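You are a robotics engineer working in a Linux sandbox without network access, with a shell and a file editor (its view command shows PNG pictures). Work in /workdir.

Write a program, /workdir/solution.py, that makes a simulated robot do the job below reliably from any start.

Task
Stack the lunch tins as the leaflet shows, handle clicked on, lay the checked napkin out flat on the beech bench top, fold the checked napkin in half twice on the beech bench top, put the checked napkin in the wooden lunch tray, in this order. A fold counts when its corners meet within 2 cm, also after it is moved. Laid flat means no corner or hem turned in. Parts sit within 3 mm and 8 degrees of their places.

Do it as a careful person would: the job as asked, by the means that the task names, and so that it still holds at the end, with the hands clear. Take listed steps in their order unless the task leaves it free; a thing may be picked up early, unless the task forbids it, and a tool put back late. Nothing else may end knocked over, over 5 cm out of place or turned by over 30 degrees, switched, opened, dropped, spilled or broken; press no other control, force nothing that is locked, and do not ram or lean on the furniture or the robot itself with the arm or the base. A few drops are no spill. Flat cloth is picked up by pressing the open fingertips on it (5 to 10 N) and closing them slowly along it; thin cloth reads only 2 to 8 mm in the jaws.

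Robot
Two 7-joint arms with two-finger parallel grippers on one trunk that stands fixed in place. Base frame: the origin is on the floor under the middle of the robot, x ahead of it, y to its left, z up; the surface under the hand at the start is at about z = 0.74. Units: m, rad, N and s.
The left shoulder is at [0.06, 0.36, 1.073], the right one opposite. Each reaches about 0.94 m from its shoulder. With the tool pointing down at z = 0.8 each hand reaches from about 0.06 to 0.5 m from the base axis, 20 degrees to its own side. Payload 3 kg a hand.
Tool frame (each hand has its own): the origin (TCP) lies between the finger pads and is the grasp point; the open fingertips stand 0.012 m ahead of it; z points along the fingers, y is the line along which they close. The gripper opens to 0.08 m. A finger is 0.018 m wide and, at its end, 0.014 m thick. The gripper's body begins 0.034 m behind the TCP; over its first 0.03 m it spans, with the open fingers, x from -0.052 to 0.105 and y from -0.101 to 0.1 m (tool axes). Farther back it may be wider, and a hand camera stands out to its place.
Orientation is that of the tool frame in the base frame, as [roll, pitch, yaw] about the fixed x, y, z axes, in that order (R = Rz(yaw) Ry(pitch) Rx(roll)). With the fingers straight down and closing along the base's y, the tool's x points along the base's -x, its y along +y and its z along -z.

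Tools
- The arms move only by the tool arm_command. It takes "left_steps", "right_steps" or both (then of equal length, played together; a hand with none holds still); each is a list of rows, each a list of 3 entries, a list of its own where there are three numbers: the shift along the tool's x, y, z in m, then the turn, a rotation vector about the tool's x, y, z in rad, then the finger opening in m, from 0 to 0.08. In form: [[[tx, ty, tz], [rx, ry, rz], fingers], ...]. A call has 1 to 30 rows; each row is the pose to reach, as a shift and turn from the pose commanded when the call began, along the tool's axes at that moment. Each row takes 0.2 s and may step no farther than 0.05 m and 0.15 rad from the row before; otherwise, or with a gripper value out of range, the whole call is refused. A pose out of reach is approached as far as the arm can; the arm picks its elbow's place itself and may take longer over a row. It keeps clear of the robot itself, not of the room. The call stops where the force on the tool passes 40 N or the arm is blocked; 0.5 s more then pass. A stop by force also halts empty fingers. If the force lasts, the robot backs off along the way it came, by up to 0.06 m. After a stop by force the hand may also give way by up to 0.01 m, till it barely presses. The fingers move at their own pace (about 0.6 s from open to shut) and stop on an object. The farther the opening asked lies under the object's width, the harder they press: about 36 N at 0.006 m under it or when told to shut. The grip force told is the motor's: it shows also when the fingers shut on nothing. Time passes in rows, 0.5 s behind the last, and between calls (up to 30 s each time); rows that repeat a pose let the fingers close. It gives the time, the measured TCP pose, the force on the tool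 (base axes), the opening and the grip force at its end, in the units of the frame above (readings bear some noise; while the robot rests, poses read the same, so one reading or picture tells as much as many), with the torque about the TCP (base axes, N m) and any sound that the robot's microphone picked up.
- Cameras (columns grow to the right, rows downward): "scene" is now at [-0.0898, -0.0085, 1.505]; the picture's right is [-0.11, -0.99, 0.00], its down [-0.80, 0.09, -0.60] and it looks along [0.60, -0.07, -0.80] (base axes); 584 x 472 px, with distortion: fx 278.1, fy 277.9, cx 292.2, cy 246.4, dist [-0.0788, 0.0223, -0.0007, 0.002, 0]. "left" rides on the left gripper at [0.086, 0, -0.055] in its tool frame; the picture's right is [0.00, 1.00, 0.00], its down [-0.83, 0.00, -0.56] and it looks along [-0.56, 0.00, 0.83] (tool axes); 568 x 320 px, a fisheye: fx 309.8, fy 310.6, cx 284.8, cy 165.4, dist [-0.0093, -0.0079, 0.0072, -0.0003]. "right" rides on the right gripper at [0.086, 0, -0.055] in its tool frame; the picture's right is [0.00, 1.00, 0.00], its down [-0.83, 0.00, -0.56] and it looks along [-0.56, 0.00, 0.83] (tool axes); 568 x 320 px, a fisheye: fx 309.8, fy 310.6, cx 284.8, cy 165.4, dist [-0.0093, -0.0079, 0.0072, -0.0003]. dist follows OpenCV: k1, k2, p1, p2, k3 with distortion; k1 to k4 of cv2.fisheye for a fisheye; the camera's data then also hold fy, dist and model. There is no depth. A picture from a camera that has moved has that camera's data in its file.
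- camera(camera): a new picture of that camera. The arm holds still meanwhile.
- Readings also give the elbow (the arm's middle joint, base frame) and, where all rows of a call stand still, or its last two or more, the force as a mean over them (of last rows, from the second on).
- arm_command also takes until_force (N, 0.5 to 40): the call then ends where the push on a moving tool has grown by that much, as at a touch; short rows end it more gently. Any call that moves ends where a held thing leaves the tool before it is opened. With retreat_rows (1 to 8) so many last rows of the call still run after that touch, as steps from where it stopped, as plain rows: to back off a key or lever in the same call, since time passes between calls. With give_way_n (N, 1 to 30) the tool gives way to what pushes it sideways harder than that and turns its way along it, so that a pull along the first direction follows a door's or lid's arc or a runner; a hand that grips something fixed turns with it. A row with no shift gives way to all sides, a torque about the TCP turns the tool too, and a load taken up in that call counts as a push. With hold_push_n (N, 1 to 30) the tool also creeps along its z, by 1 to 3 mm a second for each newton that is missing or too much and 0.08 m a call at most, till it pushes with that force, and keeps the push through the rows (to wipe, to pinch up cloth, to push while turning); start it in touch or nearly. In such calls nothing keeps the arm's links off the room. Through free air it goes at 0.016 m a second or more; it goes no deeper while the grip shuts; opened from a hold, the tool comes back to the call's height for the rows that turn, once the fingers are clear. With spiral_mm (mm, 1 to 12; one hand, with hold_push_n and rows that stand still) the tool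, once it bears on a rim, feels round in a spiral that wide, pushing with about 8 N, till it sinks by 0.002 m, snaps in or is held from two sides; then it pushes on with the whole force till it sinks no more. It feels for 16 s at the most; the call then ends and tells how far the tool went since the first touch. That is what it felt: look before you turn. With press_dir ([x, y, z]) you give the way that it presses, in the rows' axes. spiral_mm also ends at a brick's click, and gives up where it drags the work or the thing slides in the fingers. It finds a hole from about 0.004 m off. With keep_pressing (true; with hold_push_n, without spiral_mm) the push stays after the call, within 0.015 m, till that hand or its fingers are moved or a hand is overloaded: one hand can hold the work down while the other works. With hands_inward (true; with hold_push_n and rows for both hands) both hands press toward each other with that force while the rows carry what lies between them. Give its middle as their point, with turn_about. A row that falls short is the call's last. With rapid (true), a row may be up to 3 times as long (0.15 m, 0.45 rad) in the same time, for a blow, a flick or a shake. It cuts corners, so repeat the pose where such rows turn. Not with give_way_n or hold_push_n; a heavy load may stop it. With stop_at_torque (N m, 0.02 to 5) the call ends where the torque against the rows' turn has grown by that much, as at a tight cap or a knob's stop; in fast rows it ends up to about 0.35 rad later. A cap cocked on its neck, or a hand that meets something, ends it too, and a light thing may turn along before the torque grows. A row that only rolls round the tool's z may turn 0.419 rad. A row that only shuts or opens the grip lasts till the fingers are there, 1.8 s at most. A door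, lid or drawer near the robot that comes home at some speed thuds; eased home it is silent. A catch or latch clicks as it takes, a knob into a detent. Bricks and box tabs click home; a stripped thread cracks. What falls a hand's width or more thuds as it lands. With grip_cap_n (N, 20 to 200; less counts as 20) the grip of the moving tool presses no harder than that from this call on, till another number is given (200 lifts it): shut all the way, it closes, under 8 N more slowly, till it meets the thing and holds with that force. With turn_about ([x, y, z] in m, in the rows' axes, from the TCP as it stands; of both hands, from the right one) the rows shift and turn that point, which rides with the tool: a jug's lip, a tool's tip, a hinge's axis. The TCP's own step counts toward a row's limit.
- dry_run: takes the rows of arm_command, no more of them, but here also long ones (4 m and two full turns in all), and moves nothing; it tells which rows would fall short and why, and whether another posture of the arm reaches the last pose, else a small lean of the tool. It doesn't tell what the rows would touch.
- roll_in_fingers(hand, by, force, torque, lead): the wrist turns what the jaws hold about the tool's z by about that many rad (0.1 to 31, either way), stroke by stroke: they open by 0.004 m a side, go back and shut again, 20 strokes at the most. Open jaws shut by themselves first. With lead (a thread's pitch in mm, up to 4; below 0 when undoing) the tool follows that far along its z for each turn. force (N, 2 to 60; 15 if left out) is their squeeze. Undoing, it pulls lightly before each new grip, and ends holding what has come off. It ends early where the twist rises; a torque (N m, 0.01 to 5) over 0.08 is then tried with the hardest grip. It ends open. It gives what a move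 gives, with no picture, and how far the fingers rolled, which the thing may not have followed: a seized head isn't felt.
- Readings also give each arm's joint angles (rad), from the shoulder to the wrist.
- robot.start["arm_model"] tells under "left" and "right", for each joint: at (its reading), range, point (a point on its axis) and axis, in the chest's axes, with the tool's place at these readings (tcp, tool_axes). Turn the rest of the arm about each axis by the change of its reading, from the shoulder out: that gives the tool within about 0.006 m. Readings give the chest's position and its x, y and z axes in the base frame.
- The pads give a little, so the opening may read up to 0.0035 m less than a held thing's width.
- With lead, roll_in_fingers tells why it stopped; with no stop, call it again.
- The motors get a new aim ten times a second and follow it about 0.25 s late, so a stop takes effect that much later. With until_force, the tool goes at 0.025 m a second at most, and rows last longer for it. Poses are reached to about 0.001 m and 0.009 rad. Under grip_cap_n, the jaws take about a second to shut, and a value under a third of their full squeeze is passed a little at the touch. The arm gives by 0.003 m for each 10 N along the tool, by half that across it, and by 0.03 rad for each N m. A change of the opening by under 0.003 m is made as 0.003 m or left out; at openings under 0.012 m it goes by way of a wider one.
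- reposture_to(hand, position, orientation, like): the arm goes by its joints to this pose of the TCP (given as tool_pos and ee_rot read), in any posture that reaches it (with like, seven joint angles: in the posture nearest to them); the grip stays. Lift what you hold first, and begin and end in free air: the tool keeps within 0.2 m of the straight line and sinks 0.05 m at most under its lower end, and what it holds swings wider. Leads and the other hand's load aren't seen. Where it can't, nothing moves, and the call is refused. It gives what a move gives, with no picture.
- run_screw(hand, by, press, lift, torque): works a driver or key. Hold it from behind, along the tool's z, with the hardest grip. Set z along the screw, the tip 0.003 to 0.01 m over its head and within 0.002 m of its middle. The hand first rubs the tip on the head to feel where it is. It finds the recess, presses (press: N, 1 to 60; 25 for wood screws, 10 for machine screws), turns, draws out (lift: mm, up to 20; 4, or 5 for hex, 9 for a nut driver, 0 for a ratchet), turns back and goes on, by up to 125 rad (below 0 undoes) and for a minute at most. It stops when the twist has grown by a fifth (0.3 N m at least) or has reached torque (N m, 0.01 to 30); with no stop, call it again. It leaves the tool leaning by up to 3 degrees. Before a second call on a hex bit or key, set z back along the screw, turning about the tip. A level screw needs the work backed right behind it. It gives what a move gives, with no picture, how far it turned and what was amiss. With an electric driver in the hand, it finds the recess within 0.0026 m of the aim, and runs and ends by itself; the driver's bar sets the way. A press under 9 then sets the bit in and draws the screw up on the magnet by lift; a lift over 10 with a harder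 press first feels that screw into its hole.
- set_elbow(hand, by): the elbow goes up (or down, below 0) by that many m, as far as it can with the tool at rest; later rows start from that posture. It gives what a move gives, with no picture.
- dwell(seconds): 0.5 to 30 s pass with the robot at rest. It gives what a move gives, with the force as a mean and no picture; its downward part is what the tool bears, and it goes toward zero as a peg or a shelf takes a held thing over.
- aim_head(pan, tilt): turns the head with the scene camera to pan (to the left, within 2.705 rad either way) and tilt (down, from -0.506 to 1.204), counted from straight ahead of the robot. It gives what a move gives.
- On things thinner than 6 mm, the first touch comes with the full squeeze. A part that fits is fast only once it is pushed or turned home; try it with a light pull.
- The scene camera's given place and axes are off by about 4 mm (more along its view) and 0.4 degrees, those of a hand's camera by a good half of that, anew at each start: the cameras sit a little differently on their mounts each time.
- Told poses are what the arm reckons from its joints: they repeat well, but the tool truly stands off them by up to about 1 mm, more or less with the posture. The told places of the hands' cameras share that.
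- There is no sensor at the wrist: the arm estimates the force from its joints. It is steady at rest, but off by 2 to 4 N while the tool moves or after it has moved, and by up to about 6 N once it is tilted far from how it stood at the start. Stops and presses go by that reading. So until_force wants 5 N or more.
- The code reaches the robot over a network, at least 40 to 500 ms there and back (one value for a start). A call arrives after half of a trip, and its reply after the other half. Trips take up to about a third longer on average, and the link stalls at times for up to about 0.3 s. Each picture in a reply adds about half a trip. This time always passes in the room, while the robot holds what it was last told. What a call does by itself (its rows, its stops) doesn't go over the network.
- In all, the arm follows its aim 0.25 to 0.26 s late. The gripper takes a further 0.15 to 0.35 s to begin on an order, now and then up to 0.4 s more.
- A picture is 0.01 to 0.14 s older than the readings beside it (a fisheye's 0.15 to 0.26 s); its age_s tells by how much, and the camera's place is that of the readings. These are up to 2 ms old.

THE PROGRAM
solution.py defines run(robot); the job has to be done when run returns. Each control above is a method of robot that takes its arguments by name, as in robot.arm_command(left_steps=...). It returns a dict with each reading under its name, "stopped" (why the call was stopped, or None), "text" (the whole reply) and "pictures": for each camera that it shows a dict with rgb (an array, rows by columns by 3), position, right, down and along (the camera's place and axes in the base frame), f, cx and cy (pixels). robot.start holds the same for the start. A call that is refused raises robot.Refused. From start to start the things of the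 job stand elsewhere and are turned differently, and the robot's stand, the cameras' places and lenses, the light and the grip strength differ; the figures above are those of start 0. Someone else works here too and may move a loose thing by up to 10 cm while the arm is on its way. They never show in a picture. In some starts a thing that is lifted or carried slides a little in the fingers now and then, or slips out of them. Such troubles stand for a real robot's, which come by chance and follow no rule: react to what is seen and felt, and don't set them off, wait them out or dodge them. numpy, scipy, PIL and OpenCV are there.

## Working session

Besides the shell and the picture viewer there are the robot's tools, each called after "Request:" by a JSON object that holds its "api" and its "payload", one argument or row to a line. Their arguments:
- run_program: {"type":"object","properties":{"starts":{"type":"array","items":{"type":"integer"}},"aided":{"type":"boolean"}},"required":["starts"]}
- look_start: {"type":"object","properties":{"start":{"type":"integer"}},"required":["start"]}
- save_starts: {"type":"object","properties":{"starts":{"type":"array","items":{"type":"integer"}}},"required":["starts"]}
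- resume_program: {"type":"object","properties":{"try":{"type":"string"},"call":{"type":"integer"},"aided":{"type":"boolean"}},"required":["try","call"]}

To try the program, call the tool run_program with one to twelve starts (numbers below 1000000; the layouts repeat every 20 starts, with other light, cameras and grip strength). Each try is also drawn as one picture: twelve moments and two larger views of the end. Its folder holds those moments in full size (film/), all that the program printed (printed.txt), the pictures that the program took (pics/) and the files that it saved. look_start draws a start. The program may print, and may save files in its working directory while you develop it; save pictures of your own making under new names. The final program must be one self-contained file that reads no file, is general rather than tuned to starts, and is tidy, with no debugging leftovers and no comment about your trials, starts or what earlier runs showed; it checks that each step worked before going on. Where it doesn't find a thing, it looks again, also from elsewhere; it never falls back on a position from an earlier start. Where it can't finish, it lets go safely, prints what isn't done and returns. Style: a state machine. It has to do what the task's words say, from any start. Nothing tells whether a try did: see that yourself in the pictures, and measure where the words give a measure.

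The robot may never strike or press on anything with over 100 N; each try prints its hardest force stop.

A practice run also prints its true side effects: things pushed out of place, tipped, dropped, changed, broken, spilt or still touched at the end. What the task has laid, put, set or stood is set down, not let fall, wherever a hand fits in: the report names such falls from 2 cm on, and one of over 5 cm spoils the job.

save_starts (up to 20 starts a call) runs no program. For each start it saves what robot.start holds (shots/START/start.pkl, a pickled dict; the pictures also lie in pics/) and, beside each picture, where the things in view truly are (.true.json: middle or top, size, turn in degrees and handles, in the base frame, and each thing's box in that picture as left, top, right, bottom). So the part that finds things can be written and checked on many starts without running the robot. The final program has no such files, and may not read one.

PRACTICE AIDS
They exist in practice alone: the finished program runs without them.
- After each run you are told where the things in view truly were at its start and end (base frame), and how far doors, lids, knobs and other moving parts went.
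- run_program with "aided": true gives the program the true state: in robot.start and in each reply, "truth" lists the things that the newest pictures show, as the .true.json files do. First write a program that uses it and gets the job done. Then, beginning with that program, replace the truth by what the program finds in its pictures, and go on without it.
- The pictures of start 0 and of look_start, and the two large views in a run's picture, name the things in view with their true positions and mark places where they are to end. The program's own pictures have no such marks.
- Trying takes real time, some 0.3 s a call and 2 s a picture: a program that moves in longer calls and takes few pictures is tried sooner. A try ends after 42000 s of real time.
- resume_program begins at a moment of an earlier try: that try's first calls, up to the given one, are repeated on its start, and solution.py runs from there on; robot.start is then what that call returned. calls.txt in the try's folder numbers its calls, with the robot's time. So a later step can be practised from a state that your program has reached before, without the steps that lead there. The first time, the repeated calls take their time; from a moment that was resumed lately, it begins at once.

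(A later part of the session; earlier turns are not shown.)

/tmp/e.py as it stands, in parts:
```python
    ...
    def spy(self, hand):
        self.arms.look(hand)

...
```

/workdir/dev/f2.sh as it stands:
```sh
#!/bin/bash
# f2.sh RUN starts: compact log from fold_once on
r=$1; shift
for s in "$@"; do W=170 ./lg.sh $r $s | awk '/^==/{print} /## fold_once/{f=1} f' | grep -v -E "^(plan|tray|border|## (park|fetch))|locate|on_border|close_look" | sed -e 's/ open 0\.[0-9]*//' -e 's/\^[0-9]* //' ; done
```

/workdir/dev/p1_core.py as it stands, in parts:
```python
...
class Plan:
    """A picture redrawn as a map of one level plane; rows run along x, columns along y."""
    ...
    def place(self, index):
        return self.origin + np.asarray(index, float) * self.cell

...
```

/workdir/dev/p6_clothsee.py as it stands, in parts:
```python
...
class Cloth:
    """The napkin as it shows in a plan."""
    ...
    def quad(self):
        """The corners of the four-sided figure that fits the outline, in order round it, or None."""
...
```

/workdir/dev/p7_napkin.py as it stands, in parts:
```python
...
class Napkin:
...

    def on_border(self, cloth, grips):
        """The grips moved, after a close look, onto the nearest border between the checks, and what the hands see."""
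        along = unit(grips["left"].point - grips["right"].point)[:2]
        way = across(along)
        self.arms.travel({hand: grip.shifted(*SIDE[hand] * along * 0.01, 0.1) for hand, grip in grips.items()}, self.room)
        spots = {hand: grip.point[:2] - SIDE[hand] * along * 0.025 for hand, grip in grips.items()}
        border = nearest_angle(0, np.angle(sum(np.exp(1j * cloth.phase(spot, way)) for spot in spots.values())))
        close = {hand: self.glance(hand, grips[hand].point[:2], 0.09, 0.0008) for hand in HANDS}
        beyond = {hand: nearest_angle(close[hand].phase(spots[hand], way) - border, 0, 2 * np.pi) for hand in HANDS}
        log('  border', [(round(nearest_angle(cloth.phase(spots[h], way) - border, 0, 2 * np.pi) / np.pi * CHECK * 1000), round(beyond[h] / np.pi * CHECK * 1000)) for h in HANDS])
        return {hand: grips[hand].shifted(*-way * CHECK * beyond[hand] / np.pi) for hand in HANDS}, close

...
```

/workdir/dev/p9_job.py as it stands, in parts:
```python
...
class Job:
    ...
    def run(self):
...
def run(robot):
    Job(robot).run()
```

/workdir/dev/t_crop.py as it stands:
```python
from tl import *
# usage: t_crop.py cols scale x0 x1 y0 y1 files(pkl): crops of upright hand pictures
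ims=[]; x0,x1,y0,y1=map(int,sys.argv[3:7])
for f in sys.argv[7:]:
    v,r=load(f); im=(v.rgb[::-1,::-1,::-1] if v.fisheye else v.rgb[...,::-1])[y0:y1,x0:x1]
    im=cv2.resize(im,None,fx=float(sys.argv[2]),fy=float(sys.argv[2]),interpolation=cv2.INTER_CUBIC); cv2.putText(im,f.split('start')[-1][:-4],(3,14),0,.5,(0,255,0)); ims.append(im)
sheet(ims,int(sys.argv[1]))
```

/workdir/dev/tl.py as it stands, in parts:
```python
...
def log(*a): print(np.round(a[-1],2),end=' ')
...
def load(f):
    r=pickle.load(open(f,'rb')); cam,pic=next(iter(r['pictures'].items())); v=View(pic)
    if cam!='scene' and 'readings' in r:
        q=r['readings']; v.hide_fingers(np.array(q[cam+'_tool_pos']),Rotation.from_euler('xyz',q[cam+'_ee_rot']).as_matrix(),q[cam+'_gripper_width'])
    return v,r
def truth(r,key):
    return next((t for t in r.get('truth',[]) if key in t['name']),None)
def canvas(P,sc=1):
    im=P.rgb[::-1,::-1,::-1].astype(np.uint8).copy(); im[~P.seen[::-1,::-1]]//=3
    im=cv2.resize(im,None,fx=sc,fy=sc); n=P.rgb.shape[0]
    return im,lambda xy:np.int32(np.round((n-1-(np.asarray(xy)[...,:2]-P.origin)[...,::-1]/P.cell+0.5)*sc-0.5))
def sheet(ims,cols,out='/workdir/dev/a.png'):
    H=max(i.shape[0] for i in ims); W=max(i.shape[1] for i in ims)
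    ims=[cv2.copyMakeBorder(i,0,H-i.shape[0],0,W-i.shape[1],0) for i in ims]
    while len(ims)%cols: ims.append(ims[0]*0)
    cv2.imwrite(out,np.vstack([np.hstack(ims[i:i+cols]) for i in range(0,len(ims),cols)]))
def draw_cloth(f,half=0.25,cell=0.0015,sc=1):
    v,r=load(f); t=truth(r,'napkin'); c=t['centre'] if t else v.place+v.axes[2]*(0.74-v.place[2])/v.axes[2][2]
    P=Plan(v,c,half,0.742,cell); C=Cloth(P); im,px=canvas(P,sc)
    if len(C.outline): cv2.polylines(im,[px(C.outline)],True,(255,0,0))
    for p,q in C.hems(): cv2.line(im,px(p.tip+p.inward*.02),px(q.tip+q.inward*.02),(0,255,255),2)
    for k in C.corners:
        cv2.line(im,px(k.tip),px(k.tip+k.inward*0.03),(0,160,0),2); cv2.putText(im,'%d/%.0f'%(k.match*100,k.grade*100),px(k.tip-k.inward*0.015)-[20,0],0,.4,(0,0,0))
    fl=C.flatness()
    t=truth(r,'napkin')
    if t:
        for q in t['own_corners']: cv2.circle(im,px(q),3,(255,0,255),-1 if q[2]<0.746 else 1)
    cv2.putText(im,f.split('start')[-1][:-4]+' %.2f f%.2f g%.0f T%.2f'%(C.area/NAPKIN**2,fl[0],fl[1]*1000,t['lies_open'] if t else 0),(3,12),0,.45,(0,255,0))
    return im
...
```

Request:
{"api": "run_program", "payload": {
  "starts": [140,141,142,143,144,145,146,148,150,154,157,158],
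  "aided": true
}}

```text
start 140: the program ran to its end; ended at 401 s after 185 calls; force stops 0; side effects: none; picture: runs/057_start140/film.png
truly, at the start (base frame, m): green lunch carrier middle [0.414, 0.235, 0.831], turned -83.0 degrees; yellow enamel tin middle [0.37, 0.395, 0.774], turned -83.0 degrees; red enamel tin middle [0.499, 0.41, 0.774], turned -83.0 degrees; white enamel lid middle [0.543, 0.25, 0.767], turned -83.0 degrees; wooden carrier handle middle [0.597, 0.414, 0.76], turned -83.0 degrees; checked napkin middle [0.49, -0.081, 0.77], its own corners [[0.524, -0.099, 0.741], [0.477, -0.206, 0.741], [0.551, -0.085, 0.786], [0.416, 0.056, 0.768]], 20% lying open; beech bench top top [0.63, -0.08, 0.74], turned -90.0 degrees; lunch tray top [0.397, -0.402, 0.745], turned -100.0 degrees; brown prep board middle [0.474, 0.325, 0.746], turned -83.0 degrees; lunch tins leaflet middle [0.859, 0.248, 0.873], turned -88.0 degrees; wooden lunch tray middle [0.397, -0.402, 0.755], turned -100.0 degrees
truly, at the end (base frame, m): green lunch carrier middle [0.415, 0.235, 0.831], turned -84.0 degrees; yellow enamel tin middle [0.415, 0.235, 0.809], turned -84.0 degrees; red enamel tin middle [0.415, 0.234, 0.849], turned -84.0 degrees; white enamel lid middle [0.416, 0.234, 0.881], turned -8.0 degrees; wooden carrier handle middle [0.415, 0.235, 0.905], turned -84.0 degrees; checked napkin middle [0.407, -0.398, 0.747], its own corners [[0.499, -0.326, 0.751], [0.502, -0.329, 0.751], [0.5, -0.325, 0.746], [0.495, -0.322, 0.746]], 26% lying open; beech bench top top [0.63, -0.08, 0.74], turned -90.0 degrees; lunch tray top [0.397, -0.404, 0.745], turned -98.0 degrees; wooden lunch tray middle [0.397, -0.404, 0.755], turned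 -98.0 degrees; brown prep board middle [0.474, 0.325, 0.746], turned -83.0 degrees
done

start 141: the program ran to its end; ended at 570 s after 282 calls; force stops 1, the hardest at 41 N; side effects: lunch napkin is still touched; picture: runs/057_start141/film.png
truly, at the start (base frame, m): green lunch carrier middle [0.41, 0.26, 0.831], turned -91.0 degrees; yellow enamel tin middle [0.387, 0.424, 0.774], turned -91.0 degrees; red enamel tin middle [0.517, 0.422, 0.774], turned -91.0 degrees; white enamel lid middle [0.54, 0.258, 0.767], turned -91.0 degrees; wooden carrier handle middle [0.614, 0.414, 0.76], turned -91.0 degrees; checked napkin middle [0.54, -0.031, 0.77], its own corners [[0.574, -0.049, 0.741], [0.527, -0.156, 0.741], [0.601, -0.035, 0.786], [0.466, 0.106, 0.768]], 20% lying open; beech bench top top [0.68, -0.03, 0.74], turned -90.0 degrees; lunch tray top [0.461, -0.307, 0.745], turned -91.0 degrees; brown prep board middle [0.481, 0.341, 0.746], turned -91.0 degrees; lunch tins leaflet middle [0.884, 0.343, 0.873], turned -85.0 degrees; wooden lunch tray middle [0.461, -0.307, 0.755], turned -91.0 degrees
truly, at the end (base frame, m): green lunch carrier middle [0.411, 0.259, 0.831], turned -92.0 degrees; yellow enamel tin middle [0.411, 0.259, 0.809], turned -92.0 degrees; red enamel tin middle [0.411, 0.259, 0.849], turned -92.0 degrees; white enamel lid middle [0.411, 0.257, 0.881], turned -92.0 degrees; wooden carrier handle middle [0.411, 0.259, 0.905], turned -92.0 degrees; checked napkin middle [0.601, -0.12, 0.754], its own corners [[0.68, 0.098, 0.776], [0.461, -0.091, 0.743], [0.617, -0.347, 0.769], [0.449, -0.092, 0.749]], 39% lying open; beech bench top top [0.68, -0.03, 0.74], turned -90.0 degrees; lunch tray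 top [0.455, -0.489, 0.745], turned -91.0 degrees; oblong dish middle [0.71, -0.46, 0.75], turned -90.0 degrees; olive soap middle [0.79, -0.46, 0.754], turned -90.0 degrees; wooden lunch tray middle [0.455, -0.489, 0.755], turned -91.0 degrees; lunch tins leaflet middle [0.884, 0.343, 0.873], turned -85.0 degrees; brown prep board middle [0.481, 0.341, 0.746], turned -91.0 degrees
time limit

start 142: the program ran to its end; ended at 482 s after 155 calls; force stops 0; side effects: none; picture: runs/057_start142/film.png
truly, at the start (base frame, m): green lunch carrier middle [0.475, 0.181, 0.831], turned -91.0 degrees; yellow enamel tin middle [0.452, 0.345, 0.774], turned -91.0 degrees; red enamel tin middle [0.582, 0.343, 0.774], turned -91.0 degrees; white enamel lid middle [0.605, 0.179, 0.767], turned -91.0 degrees; wooden carrier handle middle [0.705, 0.379, 0.76], turned -100.0 degrees; checked napkin middle [0.599, -0.127, 0.767], its own corners [[0.626, -0.131, 0.741], [0.565, -0.235, 0.741], [0.661, -0.127, 0.769], [0.559, 0.03, 0.774]], 19% lying open; beech bench top top [0.73, -0.13, 0.74], turned -90.0 degrees; lunch tray top [0.516, -0.381, 0.745], turned -73.0 degrees; brown prep board middle [0.546, 0.262, 0.746], turned -91.0 degrees; wooden lunch tray middle [0.516, -0.381, 0.755], turned -73.0 degrees; lunch tins leaflet middle [0.883, 0.221, 0.873], turned -104.0 degrees; oblong dish middle [0.76, -0.56, 0.75], turned -90.0 degrees
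truly, at the end (base frame, m): green lunch carrier middle [0.503, 0.24, 0.831], turned -92.0 degrees; yellow enamel tin middle [0.552, 0.355, 0.819], turned 89.0 degrees; red enamel tin middle [0.582, 0.343, 0.774], turned -91.0 degrees; white enamel lid middle [0.605, 0.179, 0.767], turned -91.0 degrees; wooden carrier handle middle [0.705, 0.379, 0.76], turned -100.0 degrees; checked napkin middle [0.599, -0.127, 0.767], its own corners [[0.626, -0.131, 0.741], [0.565, -0.235, 0.741], [0.661, -0.127, 0.769], [0.559, 0.03, 0.774]], 19% lying open; beech bench top top [0.73, -0.13, 0.74], turned -90.0 degrees; lunch tray top [0.516, -0.381, 0.745], turned -73.0 degrees; brown prep board middle [0.546, 0.262, 0.746], turned -91.0 degrees; lunch tins leaflet middle [0.883, 0.221, 0.873], turned -104.0 degrees; wooden lunch tray middle [0.516, -0.381, 0.755], turned -73.0 degrees
stack_tins: the yellow part is not to be seen
stack_tins: the yellow part is not to be seen
stack_tins: the yellow part is not to be seen
stack_tins: the yellow part is not to be seen
stack_tins: the yellow part is not to be seen
stack_tins: the yellow part is not to be seen
stack_tins: the yellow part is not to be seen
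stack_tins: the yellow part is not to be seen
stack_tins: the yellow part is not to be seen
stack_tins: the yellow part is not to be seen
stack_tins: the yellow part is not to be seen
stack_tins: the yellow part is not to be seen
stack_tins: the yellow part is not to be seen
time limit

start 143: the program ran to its end; ended at 552 s after 272 calls; force stops 1, the hardest at 40 N; side effects: none; picture: runs/057_start143/film.png
truly, at the start (base frame, m): green lunch carrier middle [0.406, 0.277, 0.831], turned -100.0 degrees; yellow enamel tin middle [0.41, 0.442, 0.774], turned -100.0 degrees; red enamel tin middle [0.538, 0.42, 0.774], turned -100.0 degrees; white enamel lid middle [0.534, 0.254, 0.767], turned -100.0 degrees; wooden carrier handle middle [0.632, 0.397, 0.76], turned -100.0 degrees; checked napkin middle [0.54, -0.031, 0.77], its own corners [[0.574, -0.049, 0.741], [0.527, -0.156, 0.741], [0.601, -0.035, 0.786], [0.466, 0.106, 0.768]], 20% lying open; beech bench top top [0.68, -0.03, 0.74], turned -90.0 degrees; lunch tray top [0.459, -0.394, 0.745], turned -98.0 degrees; brown prep board middle [0.489, 0.345, 0.746], turned -100.0 degrees; wooden lunch tray middle [0.459, -0.394, 0.755], turned -98.0 degrees; oblong dish middle [0.71, -0.46, 0.75], turned -90.0 degrees; olive soap middle [0.79, -0.46, 0.754], turned -90.0 degrees; lunch tins leaflet middle [0.916, 0.236, 0.873], turned -101.0 degrees
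truly, at the end (base frame, m): green lunch carrier middle [0.406, 0.278, 0.831], turned -101.0 degrees; yellow enamel tin middle [0.407, 0.278, 0.809], turned -101.0 degrees; red enamel tin middle [0.406, 0.278, 0.849], turned -101.0 degrees; white enamel lid middle [0.406, 0.278, 0.881], turned -42.0 degrees; wooden carrier handle middle [0.406, 0.278, 0.905], turned -101.0 degrees; checked napkin middle [0.576, -0.292, 0.754], its own corners [[0.517, -0.076, 0.743], [0.557, -0.23, 0.77], [0.612, -0.304, 0.758], [0.626, -0.296, 0.741]], 31% lying open; beech bench top top [0.68, -0.03, 0.74], turned -90.0 degrees; lunch tray top [0.46, -0.485, 0.745], turned -90.0 degrees; brown prep board middle [0.489, 0.345, 0.746], turned -100.0 degrees
fold_once: the fold is not neat
fold_twice: the fold is not neat
time limit

start 144: the program ran to its end; ended at 649 s after 327 calls; force stops 2, the hardest at 42 N; side effects: lunch napkin is still touched; picture: runs/057_start144/film.png
truly, at the start (base frame, m): green lunch carrier middle [0.425, 0.158, 0.831], turned -90.0 degrees; yellow enamel tin middle [0.4, 0.322, 0.774], turned -90.0 degrees; red enamel tin middle [0.53, 0.322, 0.774], turned -90.0 degrees; white enamel lid middle [0.555, 0.158, 0.767], turned -90.0 degrees; wooden carrier handle middle [0.675, 0.389, 0.749], turned 89.0 degrees; checked napkin middle [0.54, -0.131, 0.77], its own corners [[0.574, -0.149, 0.741], [0.527, -0.256, 0.741], [0.601, -0.135, 0.786], [0.466, 0.006, 0.768]], 20% lying open; beech bench top top [0.68, -0.13, 0.74], turned -90.0 degrees; lunch tray top [0.456, -0.398, 0.745], turned -103.0 degrees; brown prep board middle [0.495, 0.24, 0.746], turned -90.0 degrees; wooden lunch tray middle [0.456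, -0.398, 0.755], turned -103.0 degrees; lunch tins leaflet middle [0.898, 0.227, 0.873], turned -99.0 degrees
truly, at the end (base frame, m): green lunch carrier middle [0.428, 0.159, 0.831], turned -91.0 degrees; yellow enamel tin middle [0.428, 0.158, 0.809], turned -91.0 degrees; red enamel tin middle [0.428, 0.158, 0.849], turned -91.0 degrees; white enamel lid middle [0.428, 0.158, 0.881], turned -22.0 degrees; wooden carrier handle middle [0.428, 0.159, 0.905], turned 89.0 degrees; checked napkin middle [0.519, -0.236, 0.744], its own corners [[0.337, -0.078, 0.742], [0.678, -0.067, 0.741], [0.636, -0.404, 0.744], [0.444, -0.373, 0.741]], 80% lying open; beech bench top top [0.68, -0.13, 0.74], turned -90.0 degrees; lunch tray top [0.46, -0.581, 0.745], turned -90.0 degrees; wooden lunch tray middle [0.46, -0.581, 0.755], turned -90.0 degrees; brown prep board middle [0.495, 0.24, 0.746], turned -90.0 degrees; wooden urn handle middle [0.45, -0.132, 0.357], turned -90.0 degrees; wooden urn handle middle [0.45, -0.207, 0.357], turned -90.0 degrees
stack_tins: stopped in row 10 (left hand): the held thing left the tool; the comma
fold_once: the fold is not neat
flatten: stopped in row 15 (right hand): the held thing left the tool; the comm
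time limit

start 145: the program ran to its end; ended at 555 s after 240 calls; force stops 0; side effects: none; picture: runs/057_start145/film.png
truly, at the start (base frame, m): green lunch carrier middle [0.426, 0.211, 0.831], turned -89.0 degrees; yellow enamel tin middle [0.399, 0.375, 0.774], turned -89.0 degrees; red enamel tin middle [0.529, 0.377, 0.774], turned -89.0 degrees; white enamel lid middle [0.556, 0.213, 0.767], turned -89.0 degrees; wooden carrier handle middle [0.647, 0.412, 0.76], turned -82.0 degrees; checked napkin middle [0.54, -0.081, 0.77], its own corners [[0.574, -0.099, 0.741], [0.527, -0.206, 0.741], [0.601, -0.085, 0.786], [0.466, 0.056, 0.768]], 20% lying open; beech bench top top [0.68, -0.08, 0.74], turned -90.0 degrees; lunch tray top [0.482, -0.365, 0.745], turned -80.0 degrees; wooden lunch tray middle [0.482, -0.365, 0.755], turned -80.0 degrees; lunch tins leaflet middle [0.9, 0.24, 0.873], turned -95.0 degrees; brown prep board middle [0.495, 0.294, 0.746], turned -89.0 degrees
truly, at the end (base frame, m): green lunch carrier middle [0.423, 0.211, 0.831], turned -90.0 degrees; yellow enamel tin middle [0.423, 0.21, 0.809], turned -89.0 degrees; red enamel tin middle [0.423, 0.211, 0.849], turned -89.0 degrees; white enamel lid middle [0.423, 0.21, 0.881], turned -19.0 degrees; wooden carrier handle middle [0.423, 0.211, 0.905], turned -90.0 degrees; checked napkin middle [0.478, -0.197, 0.747], its own corners [[0.368, -0.136, 0.743], [0.642, -0.096, 0.756], [0.35, -0.062, 0.75], [0.422, -0.36, 0.746]], 48% lying open; beech bench top top [0.68, -0.08, 0.74], turned -90.0 degrees; lunch tray top [0.461, -0.544, 0.745], turned -90.0 degrees; brown prep board middle [0.495, 0.294, 0.746], turned -89.0 degrees
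fold_twice: the fold is not neat
time limit

start 146: the program ran to its end; ended at 536 s after 274 calls; force stops 0; side effects: none; picture: runs/057_start146/film.png
truly, at the start (base frame, m): green lunch carrier middle [0.408, 0.323, 0.831], turned -96.0 degrees; yellow enamel tin middle [0.402, 0.488, 0.774], turned -96.0 degrees; red enamel tin middle [0.531, 0.474, 0.774], turned -96.0 degrees; white enamel lid middle [0.537, 0.308, 0.767], turned -96.0 degrees; wooden carrier handle middle [0.626, 0.456, 0.76], turned -96.0 degrees; checked napkin middle [0.54, 0.019, 0.77], its own corners [[0.574, 0.001, 0.741], [0.527, -0.106, 0.741], [0.601, 0.015, 0.786], [0.466, 0.156, 0.768]], 20% lying open; beech bench top top [0.68, 0.02, 0.74], turned -90.0 degrees; lunch tray top [0.461, -0.256, 0.745], turned -106.0 degrees; wooden lunch tray middle [0.461, -0.256, 0.755], turned -106.0 degrees; brown prep board middle [0.487, 0.396, 0.746], turned -96.0 degrees; oblong dish middle [0.71, -0.41, 0.75], turned -90.0 degrees; olive soap middle [0.79, -0.41, 0.754], turned -90.0 degrees
truly, at the end (base frame, m): green lunch carrier middle [0.411, 0.324, 0.831], turned -98.0 degrees; yellow enamel tin middle [0.411, 0.325, 0.809], turned -98.0 degrees; red enamel tin middle [0.411, 0.324, 0.849], turned -98.0 degrees; white enamel lid middle [0.411, 0.324, 0.881], turned -37.0 degrees; wooden carrier handle middle [0.411, 0.324, 0.905], turned -98.0 degrees; checked napkin middle [0.557, 0.016, 0.744], its own corners [[0.595, 0.126, 0.741], [0.618, 0.105, 0.749], [0.678, 0.068, 0.741], [0.593, 0.121, 0.745]], 30% lying open; beech bench top top [0.68, 0.02, 0.74], turned -90.0 degrees; lunch tray top [0.477, -0.44, 0.745], turned -90.0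 degrees; brown prep board middle [0.487, 0.396, 0.746], turned -96.0 degrees; wooden lunch tray middle [0.477, -0.44, 0.755], turned -90.0 degrees
fold_twice: the fold is not neat
fold_twice: the fold is not neat
time limit

start 148: the program ran to its end; ended at 560 s after 242 calls; force stops 0; side effects: none; picture: runs/057_start148/film.png
truly, at the start (base frame, m): green lunch carrier middle [0.478, 0.193, 0.831], turned -96.0 degrees; yellow enamel tin middle [0.47, 0.358, 0.774], turned -96.0 degrees; red enamel tin middle [0.599, 0.345, 0.774], turned -96.0 degrees; white enamel lid middle [0.607, 0.18, 0.767], turned -96.0 degrees; wooden carrier handle middle [0.695, 0.329, 0.76], turned -96.0 degrees; checked napkin middle [0.59, -0.131, 0.77], its own corners [[0.624, -0.149, 0.741], [0.577, -0.256, 0.741], [0.651, -0.135, 0.786], [0.516, 0.006, 0.768]], 20% lying open; beech bench top top [0.73, -0.13, 0.74], turned -90.0 degrees; lunch tray top [0.497, -0.469, 0.745], turned -92.0 degrees; wooden lunch tray middle [0.497, -0.469, 0.755], turned -92.0 degrees; brown prep board middle [0.556, 0.267, 0.746], turned -96.0 degrees; lunch tins leaflet middle [0.958, 0.166, 0.873], turned -90.0 degrees; oblong dish middle [0.76, -0.56, 0.75], turned -90.0 degrees
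truly, at the end (base frame, m): green lunch carrier middle [0.477, 0.194, 0.831], turned -97.0 degrees; yellow enamel tin middle [0.477, 0.195, 0.809], turned -97.0 degrees; red enamel tin middle [0.477, 0.195, 0.849], turned -97.0 degrees; white enamel lid middle [0.478, 0.195, 0.881], turned -34.0 degrees; wooden carrier handle middle [0.477, 0.194, 0.905], turned -97.0 degrees; checked napkin middle [0.572, -0.385, 0.763], its own corners [[0.485, -0.226, 0.741], [0.54, -0.306, 0.741], [0.655, -0.457, 0.741], [0.56, -0.488, 0.785]], 25% lying open; beech bench top top [0.73, -0.13, 0.74], turned -90.0 degrees; lunch tray top [0.515, -0.592, 0.745], turned -90.0 degrees; brown prep board middle [0.556, 0.267, 0.746], turned -96.0 degrees; wooden lunch tray middle [0.515, -0.592, 0.755], turned -90.0 degrees
fold_once: the fold is not neat
fold_once: the fold is not neat
time limit

start 150: the program ran to its end; ended at 556 s after 248 calls; force stops 4, the hardest at 56 N; side effects: lunch napkin is still touched; picture: runs/057_start150/film.png
truly, at the start (base frame, m): green lunch carrier middle [0.339, 0.278, 0.831], turned -87.0 degrees; yellow enamel tin middle [0.305, 0.441, 0.774], turned -87.0 degrees; red enamel tin middle [0.435, 0.448, 0.774], turned -87.0 degrees; white enamel lid middle [0.468, 0.285, 0.767], turned -87.0 degrees; wooden carrier handle middle [0.554, 0.426, 0.76], turned -92.0 degrees; checked napkin middle [0.44, -0.031, 0.77], its own corners [[0.474, -0.049, 0.741], [0.427, -0.156, 0.741], [0.501, -0.035, 0.786], [0.366, 0.106, 0.768]], 20% lying open; beech bench top top [0.58, -0.03, 0.74], turned -90.0 degrees; lunch tray top [0.359, -0.342, 0.745], turned -98.0 degrees; brown prep board middle [0.404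, 0.364, 0.746], turned -87.0 degrees; lunch tins leaflet middle [0.776, 0.318, 0.873], turned -79.0 degrees; oblong dish middle [0.61, -0.46, 0.75], turned -90.0 degrees; wooden lunch tray middle [0.359, -0.342, 0.755], turned -98.0 degrees; olive soap middle [0.69, -0.46, 0.754], turned -90.0 degrees
truly, at the end (base frame, m): green lunch carrier middle [0.34, 0.276, 0.831], turned -88.0 degrees; yellow enamel tin middle [0.34, 0.276, 0.809], turned -88.0 degrees; red enamel tin middle [0.339, 0.276, 0.849], turned -88.0 degrees; white enamel lid middle [0.339, 0.275, 0.881], turned -15.0 degrees; wooden carrier handle middle [0.34, 0.276, 0.905], turned -88.0 degrees; checked napkin middle [0.56, -0.12, 0.743], its own corners [[0.435, -0.28, 0.758], [0.404, 0.029, 0.741], [0.738, 0.056, 0.741], [0.698, -0.277, 0.741]], 90% lying open; beech bench top top [0.58, -0.03, 0.74], turned -90.0 degrees; lunch tray top [0.378, -0.475, 0.745], turned -90.0 degrees; wooden lunch tray middle [0.378, -0.475, 0.755], turned -90.0 degrees; oblong dish middle [0.61, -0.46, 0.75], turned -90.0 degrees; brown prep board middle [0.404, 0.364, 0.746], turned -87.0 degrees
fold_twice: the fold is not neat
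time limit

start 154: the program ran to its end; ended at 537 s after 289 calls; force stops 0; side effects: lunch napkin is still touched; picture: runs/057_start154/film.png
truly, at the start (base frame, m): green lunch carrier middle [0.425, 0.258, 0.831], turned -90.0 degrees; yellow enamel tin middle [0.4, 0.422, 0.774], turned -90.0 degrees; red enamel tin middle [0.53, 0.422, 0.774], turned -90.0 degrees; white enamel lid middle [0.555, 0.258, 0.767], turned -90.0 degrees; wooden carrier handle middle [0.654, 0.326, 0.76], turned 104.0 degrees; checked napkin middle [0.54, -0.031, 0.77], its own corners [[0.574, -0.049, 0.741], [0.527, -0.156, 0.741], [0.601, -0.035, 0.786], [0.466, 0.106, 0.768]], 20% lying open; beech bench top top [0.68, -0.03, 0.74], turned -90.0 degrees; lunch tray top [0.459, -0.387, 0.745], turned -98.0 degrees; wooden lunch tray middle [0.459, -0.387, 0.755], turned -98.0 degrees; brown prep board middle [0.495, 0.34, 0.746], turned -90.0 degrees; oblong dish middle [0.71, -0.46, 0.75], turned -90.0 degrees; olive soap middle [0.79, -0.46, 0.754], turned -90.0 degrees; lunch tins leaflet middle [0.899, 0.214, 0.873], turned -87.0 degrees
truly, at the end (base frame, m): green lunch carrier middle [0.425, 0.258, 0.831], turned -92.0 degrees; yellow enamel tin middle [0.426, 0.258, 0.809], turned -92.0 degrees; red enamel tin middle [0.425, 0.258, 0.849], turned -92.0 degrees; white enamel lid middle [0.425, 0.258, 0.881], turned -24.0 degrees; wooden carrier handle middle [0.425, 0.258, 0.905], turned 88.0 degrees; checked napkin middle [0.798, -0.038, 0.922], its own corners [[0.864, -0.191, 0.741], [0.839, -0.205, 1.079], [0.738, 0.117, 1.077], [0.722, 0.116, 0.76]], 11% lying open; beech bench top top [0.68, -0.03, 0.74], turned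 -90.0 degrees; lunch tray top [0.466, -0.5, 0.745], turned -90.0 degrees; lunch tins leaflet middle [0.899, 0.214, 0.873], turned -87.0 degrees; olive soap middle [0.79, -0.46, 0.754], turned -90.0 degrees
fill_tray: the folded napkin was not caught
time limit

start 157: the program ran to its end; ended at 400 s after 205 calls; force stops 0; side effects: none; picture: runs/057_start157/film.png
truly, at the start (base frame, m): green lunch carrier middle [0.475, 0.208, 0.831], turned -90.0 degrees; yellow enamel tin middle [0.45, 0.372, 0.774], turned -90.0 degrees; red enamel tin middle [0.58, 0.372, 0.774], turned -90.0 degrees; white enamel lid middle [0.605, 0.208, 0.767], turned -90.0 degrees; wooden carrier handle middle [0.71, 0.435, 0.759], turned -6.0 degrees; checked napkin middle [0.589, -0.078, 0.769], its own corners [[0.627, -0.094, 0.741], [0.568, -0.186, 0.74], [0.641, -0.068, 0.795], [0.518, 0.059, 0.772]], 19% lying open; beech bench top top [0.73, -0.08, 0.74], turned -90.0 degrees; lunch tray top [0.522, -0.345, 0.745], turned -65.0 degrees; brown prep board middle [0.545, 0.29, 0.746], turned -90.0 degrees; wooden lunch tray middle [0.522, -0.345, 0.755], turned -65.0 degrees
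truly, at the end (base frame, m): green lunch carrier middle [0.474, 0.208, 0.831], turned -90.0 degrees; yellow enamel tin middle [0.474, 0.209, 0.809], turned -90.0 degrees; red enamel tin middle [0.474, 0.208, 0.849], turned -90.0 degrees; white enamel lid middle [0.474, 0.207, 0.881], turned -21.0 degrees; wooden carrier handle middle [0.474, 0.208, 0.905], turned -90.0 degrees; checked napkin middle [0.534, -0.339, 0.748], its own corners [[0.573, -0.228, 0.75], [0.574, -0.229, 0.749], [0.573, -0.227, 0.747], [0.571, -0.229, 0.746]], 26% lying open; beech bench top top [0.73, -0.08, 0.74], turned -90.0 degrees; lunch tray top [0.525, -0.345, 0.745], turned -65.0 degrees; wooden lunch tray middle [0.525, -0.345, 0.755], turned -65.0 degrees
done

start 158: the program ran to its end; ended at 424 s after 190 calls; force stops 0; side effects: none; picture: runs/057_start158/film.png
truly, at the start (base frame, m): green lunch carrier middle [0.38, 0.133, 0.831], turned -99.0 degrees; yellow enamel tin middle [0.38, 0.299, 0.774], turned -99.0 degrees; red enamel tin middle [0.508, 0.279, 0.774], turned -99.0 degrees; white enamel lid middle [0.508, 0.113, 0.767], turned -99.0 degrees; wooden carrier handle middle [0.603, 0.257, 0.76], turned -99.0 degrees; checked napkin middle [0.49, -0.181, 0.77], its own corners [[0.524, -0.199, 0.741], [0.477, -0.306, 0.741], [0.551, -0.185, 0.786], [0.416, -0.044, 0.768]], 20% lying open; beech bench top top [0.63, -0.18, 0.74], turned -90.0 degrees; lunch tray top [0.387, -0.536, 0.745], turned -95.0 degrees; brown prep board middle [0.461, 0.203, 0.746], turned -99.0 degrees; wooden lunch tray middle [0.387, -0.536, 0.755], turned -95.0 degrees; lunch tins leaflet middle [0.874, 0.17, 0.873], turned -93.0 degrees
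truly, at the end (base frame, m): green lunch carrier middle [0.383, 0.132, 0.831], turned -101.0 degrees; yellow enamel tin middle [0.383, 0.132, 0.809], turned -100.0 degrees; red enamel tin middle [0.383, 0.131, 0.849], turned -101.0 degrees; white enamel lid middle [0.383, 0.13, 0.881], turned -41.0 degrees; wooden carrier handle middle [0.383, 0.132, 0.905], turned -101.0 degrees; checked napkin middle [0.401, -0.529, 0.747], its own corners [[0.489, -0.45, 0.753], [0.489, -0.454, 0.752], [0.486, -0.451, 0.747], [0.486, -0.451, 0.746]], 26% lying open; beech bench top top [0.63, -0.18, 0.74], turned -90.0 degrees; lunch tray top [0.388, -0.534, 0.745], turned -94.0 degrees; wooden lunch tray middle [0.388, -0.534, 0.755], turned -94.0 degrees
done
```

```bash
cd /workdir/dev; cat lg.sh
for s in 140 141 143 144 145 146 148 150 154 157 158; do echo "== $s"; awk '/## park_tray/{f=1} f' ../runs/057_start$s/log.txt | grep -E "^##|^flat|^folded|TROUBLE|\] folded|jaws|unwind|stopped|short" | grep -v "## park\|## fetch\|## return" | sed -e 's/.*\] folded open.* \([SP][0-9,]*\)$/\1/' -e 's/^## //' -e 's/^flat? \(....\)[0-9]* \([-0-9.]\{1,4\}\)[0-9]* \(0\.[0-9]\{1,3\}\).*/F\1\/\2/' -e 's/^folded \(\[.*\]\) [0-9.]* \(.\{4\}\)[0-9]* .*/\1m\2/' -e 's/^  unwind \(.\).*/U\1/' -e 's/TROUBLE.*/X/' -e 's/.*stopped in row [0-9]* (\(.\).*: \(.\{18\}\).*/ST\1(\2)/' -e 's/  short.*/short/' -e 's/, /,/g' -e 's/  jaws /j/' -e 's/ left$/L/;s/ right$/R/' | tr '\n' ' '; echo; done
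```

```text
#!/bin/bash
r=$1; shift
for s in "$@"; do echo "== $s"; cat /workdir/runs/${r}_start$s/log.txt | grep -v -E "${SKIP:-refine|strips|apex ease}" | sed -e 's/^ *//' -e 's/ t=\([0-9]*\)\.[0-9]\]/ \1]/' -e "s/[()']//g" -e 's/, /,/g' -e 's/ top 0\./ ^/' | cut -c1-${W:-150}; done
== 140
flatten 158.3 F0.19/0 F0.98/0.79 fold_once 241.3 P4,8 [-3,0,1,0]m0.96 fold_twice 273.0 j[3.5,2.9]L S9 [-1,-2,2,3]m0.98 fill_tray 334.6 S9 [-1,-1,2,3]m0.98 S11 [0,0,1,2]m0.98 check 394.8 S11 [1,1,1,0]m0.98 
== 141
flatten 170.0 F0.19/0 F0.98/-0.0 F0.96/0.08 F1.00/0.13 F0.94/0 F0.99/0.35 Ul Ur F0.49/0 F0.50/0 STr(the force on the t) 
== 143
flatten 149.5 F0.20/0 F1.00/0.84 fold_once 225.5 P5,6 [-1,1,9,-1]m0.75 X flatten 265.6 F0.50/0 Ur F0.99/0.76 Ul F1.00/0.86 fold_once 384.0 P7,9 [0,1,6,4]m0.95 fold_twice 413.1 j[3.0,1.9]L Ur S31 [21,4,7,3]m0.29 X flatten 466.4 F0.27/0 STr(the force on the t) 
== 144
flatten 246.2 F0.19/0 F0.93/0 F1.00/0.92 fold_once 355.8 P6,16 [-5,-1,1,-6]m0.57 X flatten 393.7 F0.48/0 F0.46/0 STr(the force on the t) STr(the force on the t) STr(the held thing lef) X flatten 559.4 F0.22/0 Ur F0.82/0 
== 145
flatten 156.9 F0.20/0 F1.00/0.97 fold_once 244.6 P4,9 [-3,0,5,2]m0.97 fold_twice 278.6 j[2.0,2.0]L P14,70 [114,-25,83,26]m0.02 X flatten 337.2 F0.34/0 Ur F0.48/0 
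== 146
flatten 133.3 F0.20/0 F0.95/0.22 F0.98/0.60 fold_once 296.5 P6,15 [3,0,-4,2]m0.96 fold_twice 323.9 j[3.4,2.8]L Ur S34 [0,0,10,5]m0.55 X flatten 374.9 F0.26/0 F0.98/0.53 fold_once 456.4 P5,13 [5,2,0,0]m0.86 fold_twice 484.6 j[2.8,1.8]L Ul Ur S101 [-1,19,24,35]m-0.1 X 
== 148
flatten 162.2 F0.20/0 F0.98/0.96 fold_once 245.5 P16,20 [1,-9,4,3]m0.18 X flatten 292.5 F0.49/0 F0.94/0 F0.99/0.94 fold_once 419.0 Ul P10,54 [8,-4,0,4]m0.71 X flatten 465.2 F0.50/0 
== 150
flatten 157.0 Ul F0.19/0 F0.98/0.79 fold_once 242.6 P6,13 [-1,0,1,2]m0.97 fold_twice 273.4 j[2.2,3.0]L S78 [8,6,6,25]m-0.0 X flatten 327.0 F0.27/0 F0.97/0.08 STr(the force on the t) STr(the force on the t) Ur F1.00/0.83 STr(the force on the t) STr(the force on the t) F0.96/0.01 
== 154
flatten 130.7 F0.19/0 F0.98/0.80 fold_once 255.2 P6,6 [1,0,-2,3]m0.92 fold_twice 282.0 j[3.5,2.8]L Ur S16 [2,1,0,-5]m0.93 fill_tray 335.3 S16 [2,1,0,-5]m0.94 S15 [0,-2,0,2]m0.98 S16 [-3,-6,3,0]m0.84 X flatten 432.9 F0.24/0 F0.97/0.23 
== 157
flatten 190.8 F0.19/0 F0.99/0.93 fold_once 262.4 P5,7 [-2,0,1,3]m0.97 fold_twice 292.1 j[4.0,2.9]L S5 [3,0,3,5]m0.97 fill_tray 343.9 S5 [3,0,3,5]m0.97 S4 [0,5,6,2]m0.98 check 394.3 S4 [6,5,1,2]m0.97 
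== 158
flatten 170.7 F0.20/0 F0.99/0.88 fold_once 256.4 Ur P5,7 [0,0,4,4]m0.95 fold_twice 291.3 j[3.4,2.8]L S15 [4,3,5,3]m0.97 fill_tray 356.1 S15 [4,3,7,2]m0.97 S7 [4,4,5,3]m0.97 check 417.5 S7 [5,2,4,5]m0.96 
```

```bash
cd /workdir/dev; F=""; for s in 140 154 157 158 143 145 146 150; do for f in ../runs/057_start$s/*spy.pkl; do n=$(basename $f | cut -c1-3); n=$((10#$n)); prev=$(grep -B3 "^   \[$n t" ../runs/057_start$s/log.txt | grep -c jaws); echo -n "$s/$n:$prev "; done; done; echo; python3 - <<'EOF'
from tl import *
import subprocess
fs=[]
for s in (140,154,157,158,143,145,146,150):
    L=sorted(glob.glob('../runs/057_start%d/*.pkl'%s))
    for a,b in zip(L,L[1:]):
        if 'on_border' in a and 'spy' in b: fs.append(b)
subprocess.run(['python3','t_crop.py','5','0.8','104','464','0','230']+fs)
for s in (140,154,157,158,143,145,146,150):
    for l in open('../runs/057_start%d/log.txt'%s).read().split('## fold_twice')[1:]:
        print(s,' | '.join(x.strip().replace(' ','') for x in l.split('\n')[1:9] if any(k in x for k in ('border [','hem','press','jaws','lifted')))[:230])
EOF
```

```text
140/137:1 140/164:0 154/166:1 154/194:0 154/209:0 154/224:0 157/157:1 157/184:0 158/142:1 158/169:0 143/216:1 145/137:1 146/186:1 146/262:1 150/138:1 
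140 border[(0,2),(1,0)] | hemleft-4 | [133t=290]press[('l',35.5,15.7,8),('r',2.9,15.8,10)] | jaws[3.5,2.9]left | lifted[3.5,2.9]
154 border[(-1,1),(-1,3)] | hemleft0 | [162t=296]press[('l',34.7,15.4,8),('r',2.8,15.1,7)] | jaws[3.5,2.8]left | lifted[3.5,2.8]
157 border[(0,-5),(0,1)] | hemleft-2 | [153t=307]press[('l',34.3,15.7,9),('r',2.9,15.4,8)] | jaws[4.0,2.9]left | lifted[4.0,2.9]
158 border[(1,0),(1,2)] | hemleft0 | [138t=311]press[('l',34.9,15.6,7),('r',2.8,15.5,5)] | jaws[3.4,2.8]left | lifted[3.6,2.8]
143 border[(3,6),(2,4)] | hemleft-4 | [212t=429]press[('l',35.5,15.5,8),('r',4.4,15.6,8)] | jaws[3.0,1.9]left | lifted[3.0,1.9]
145 border[(0,-3),(0,0)] | hemleft-4 | [133t=296]press[('l',34.2,15.7,6),('r',2.0,15.3,12)] | jaws[2.0,2.0]left | lifted[2.0,2.0]
146 border[(1,2),(1,7)] | hemleft-7 | [182t=338]press[('l',35.2,15.7,8),('r',2.8,14.7,8)] | jaws[3.4,2.8]left | lifted[3.4,2.8]
146 border[(-2,0),(1,8)] | hemleft-6 | [258t=499]press[('l',35.8,15.9,7),('r',2.2,14.7,9)] | jaws[2.8,1.8]left | lifted[2.8,1.8]
150 border[(0,-1),(1,3)] | hemleft-6 | [134t=289]press[('l',36.3,14.9,10),('r',3.0,15.5,6)] | jaws[2.2,3.0]left | lifted[2.2,3.0]
```

View /workdir/dev/a.png

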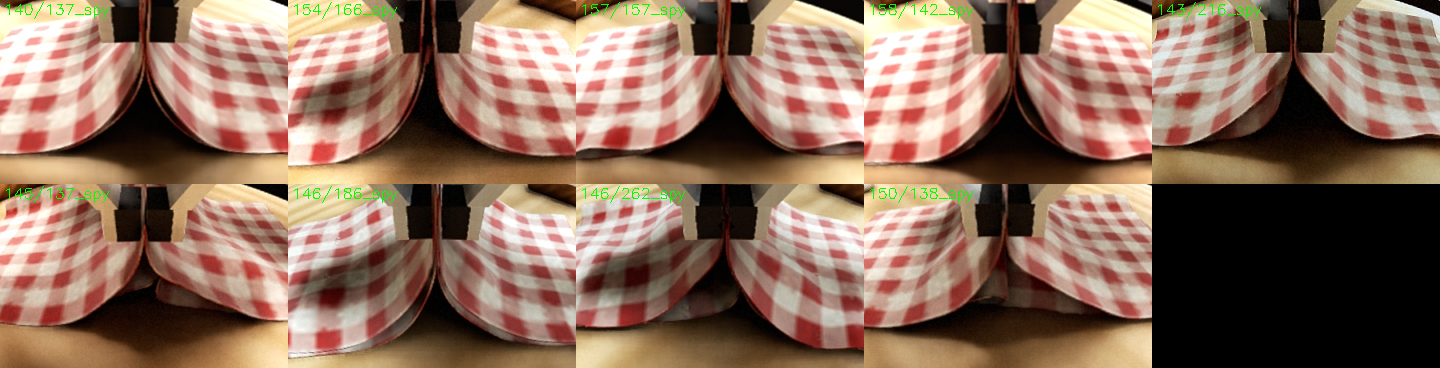

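```bash
cd /workdir/dev; python3 - <<'EOF'
from tl import *
import subprocess
fs=[]
for s in (126,127,131,135,110,125):
    L=sorted(glob.glob('../runs/053_start%d/*spy.pkl'%s)); print(s,len(L),[l.strip() for l in open('../runs/053_start%d/log.txt'%s) if 'jaws [' in l or ' hem ' in l]); fs.append(L[:3])
subprocess.run(['python3','t_crop.py','6','0.8','124','444','0','200']+[f[k] for k in range(3) for f in fs])
EOF
```

```text
126 3 ['hem left 1', 'jaws [3.7, 2.9] left']
127 3 ['hem left -4', 'jaws [3.7, 3.4] left']
131 3 ['hem left -3', 'jaws [4.0, 3.3] left']
135 3 ['hem left -7', 'jaws [3.3, 1.9] left']
110 3 ['hem left 1', 'jaws [3.4, 1.9] left']
125 3 ['hem left -4', 'jaws [2.9, 1.7] left']
```

View /workdir/dev/a.png

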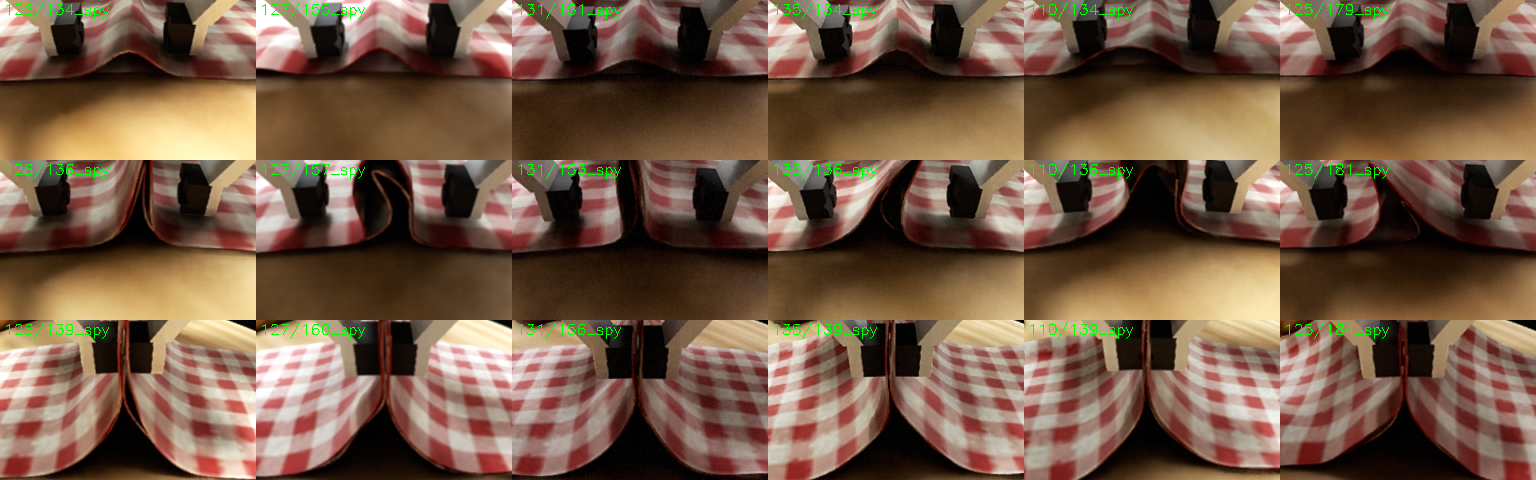

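```bash
cd /workdir/dev
cat > t_strip2.py <<'EOF'
from tl import *
ims=[]
for f in sys.argv[3:]:
    v,r=load(f); t=truth(r,'napkin'); c=np.array(t['own_corners'])
    P=Plan(v,t['centre'],0.235,0.742,0.47/float(sys.argv[2])); C=Cloth(Plan(v,t['centre'],0.3,0.742,0.0013)); im,px=canvas(P); q=C.quad()
    if q is not None: cv2.polylines(im,[px(q)],True,(255,0,0))
    for p in c: cv2.circle(im,px(v.place+(p-v.place)*(.742-v.place[2])/(p[2]-v.place[2])),3,(0,255,0),-1 if p[2]<.745 else 1)
    cv2.putText(im,f.split('start')[-1][:-4],(3,12),0,.45,(255,0,0)); ims.append(im)
sheet(ims,int(sys.argv[1]))
EOF
ls ../runs/057_start{143,144,148}/*{folded,flatten}.pkl | sed 's/.*start//' | sort | tr '\n' ' '; for s in 143 144 148; do ./f2.sh 057 $s | grep -A7 "## fold_once" | cut -c1-140; grep "border \[" ../runs/057_start$s/log.txt; done
```

```text
143/082_flatten.pkl 143/116_flatten.pkl 143/131_folded.pkl 143/138_flatten.pkl 143/172_flatten.pkl 143/190_flatten.pkl 143/205_folded.pkl 143/225_folded.pkl 143/232_flatten.pkl 144/129_flatten.pkl 144/162_flatten.pkl 144/180_flatten.pkl 144/195_folded.pkl 144/202_flatten.pkl 144/245_flatten.pkl 144/283_flatten.pkl 144/318_flatten.pkl 148/078_flatten.pkl 148/111_flatten.pkl 148/126_folded.pkl 148/133_flatten.pkl 148/166_flatten.pkl 148/183_flatten.pkl 148/199_folded.pkl 148/206_flatten.pkl ## fold_once 225.5
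[123 t=240] press [l,2.2,13.6,9,r,2.1,13.7,9]
lifted [2.1,2.1]
[126 243] hung [[840,-95,4],[832,-92,12],[591,156,9],[601,161,7]] P11,11
[131 255] folded [[757,-170,11],[753,-170,8],[510,88,0],[516,88,3]] P5,6
folded [-1,1,9,-1] 1.022 0.7518 0.009
TROUBLE the fold is not neat []
## flatten 265.6
--
## fold_once 384.0
[197 t=397] press [l,2.1,13.6,9,r,2.1,13.8,10]
lifted [2.1,2.1]
[200 401] hung [[838,-102,7],[820,-102,10],[584,144,8],[594,142,5]] P10,18
[205 413] folded [[756,-176,10],[752,-168,7],[512,86,0],[519,86,0]] P7,9
folded [0,1,6,4] 1.0329 0.9598 0.0099
## fold_twice 413.1
hem left -4
  border [(-5, -2), (-4, -3)]
  border [(-5, -1), (-1, 0)]
  border [(3, 6), (2, 4)]
## fold_once 355.8
[187 t=368] press [l,2.0,14.4,9,r,2.1,14.0,10]
lifted [2.0,2.1]
[190 371] hung [[829,-148,7],[810,-170,12],[543,51,9],[579,80,12]] P29,46
[195 382] folded [[755,-244,1],[751,-249,0],[485,-18,0],[490,-17,16]] P6,16
folded [-5,-1,1,-6] 0.9836 0.5771 0.0098
TROUBLE the fold is not neat []
## flatten 393.7
  border [(0, -3), (0, 5)]
## fold_once 245.5
[118 t=261] press [l,2.0,13.3,9,r,2.0,13.5,10]
lifted [2.0,2.0]
[121 265] hung [[852,-157,26],[816,-165,18],[557,50,8],[575,63,7]] P22,37
[126 279] folded [[753,-279,11],[741,-263,12],[492,-29,0],[499,-33,14]] P16,20
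folded [1,-9,4,3] 0.989 0.1892 0.0139
TROUBLE the fold is not neat []
## flatten 292.5
--
## fold_once 419.0
[190 t=434] press [l,2.0,13.0,11,r,2.2,13.4,8]
lifted [2.0,2.2]
[193 438] hung [[841,-173,25],[810,-174,22],[562,55,11],[581,61,8]] P20,31
unwind left [1.0,-0.5,-0.6,2.4,-0.3,1.2,0.1] [0.4,-0.4,-0.1,2.4,-0.0,1.1,-0.2] 0.0002 452.4
[199 452] folded [[761,-258,0],[708,-247,-1],[485,-31,7],[495,-32,8]] P10,54
folded [8,-4,0,4] 1.008 0.7169 0.0123
TROUBLE the fold is not neat []
  border [(-3, 0), (-2, 6)]
  border [(-4, -1), (1, 8)]
```

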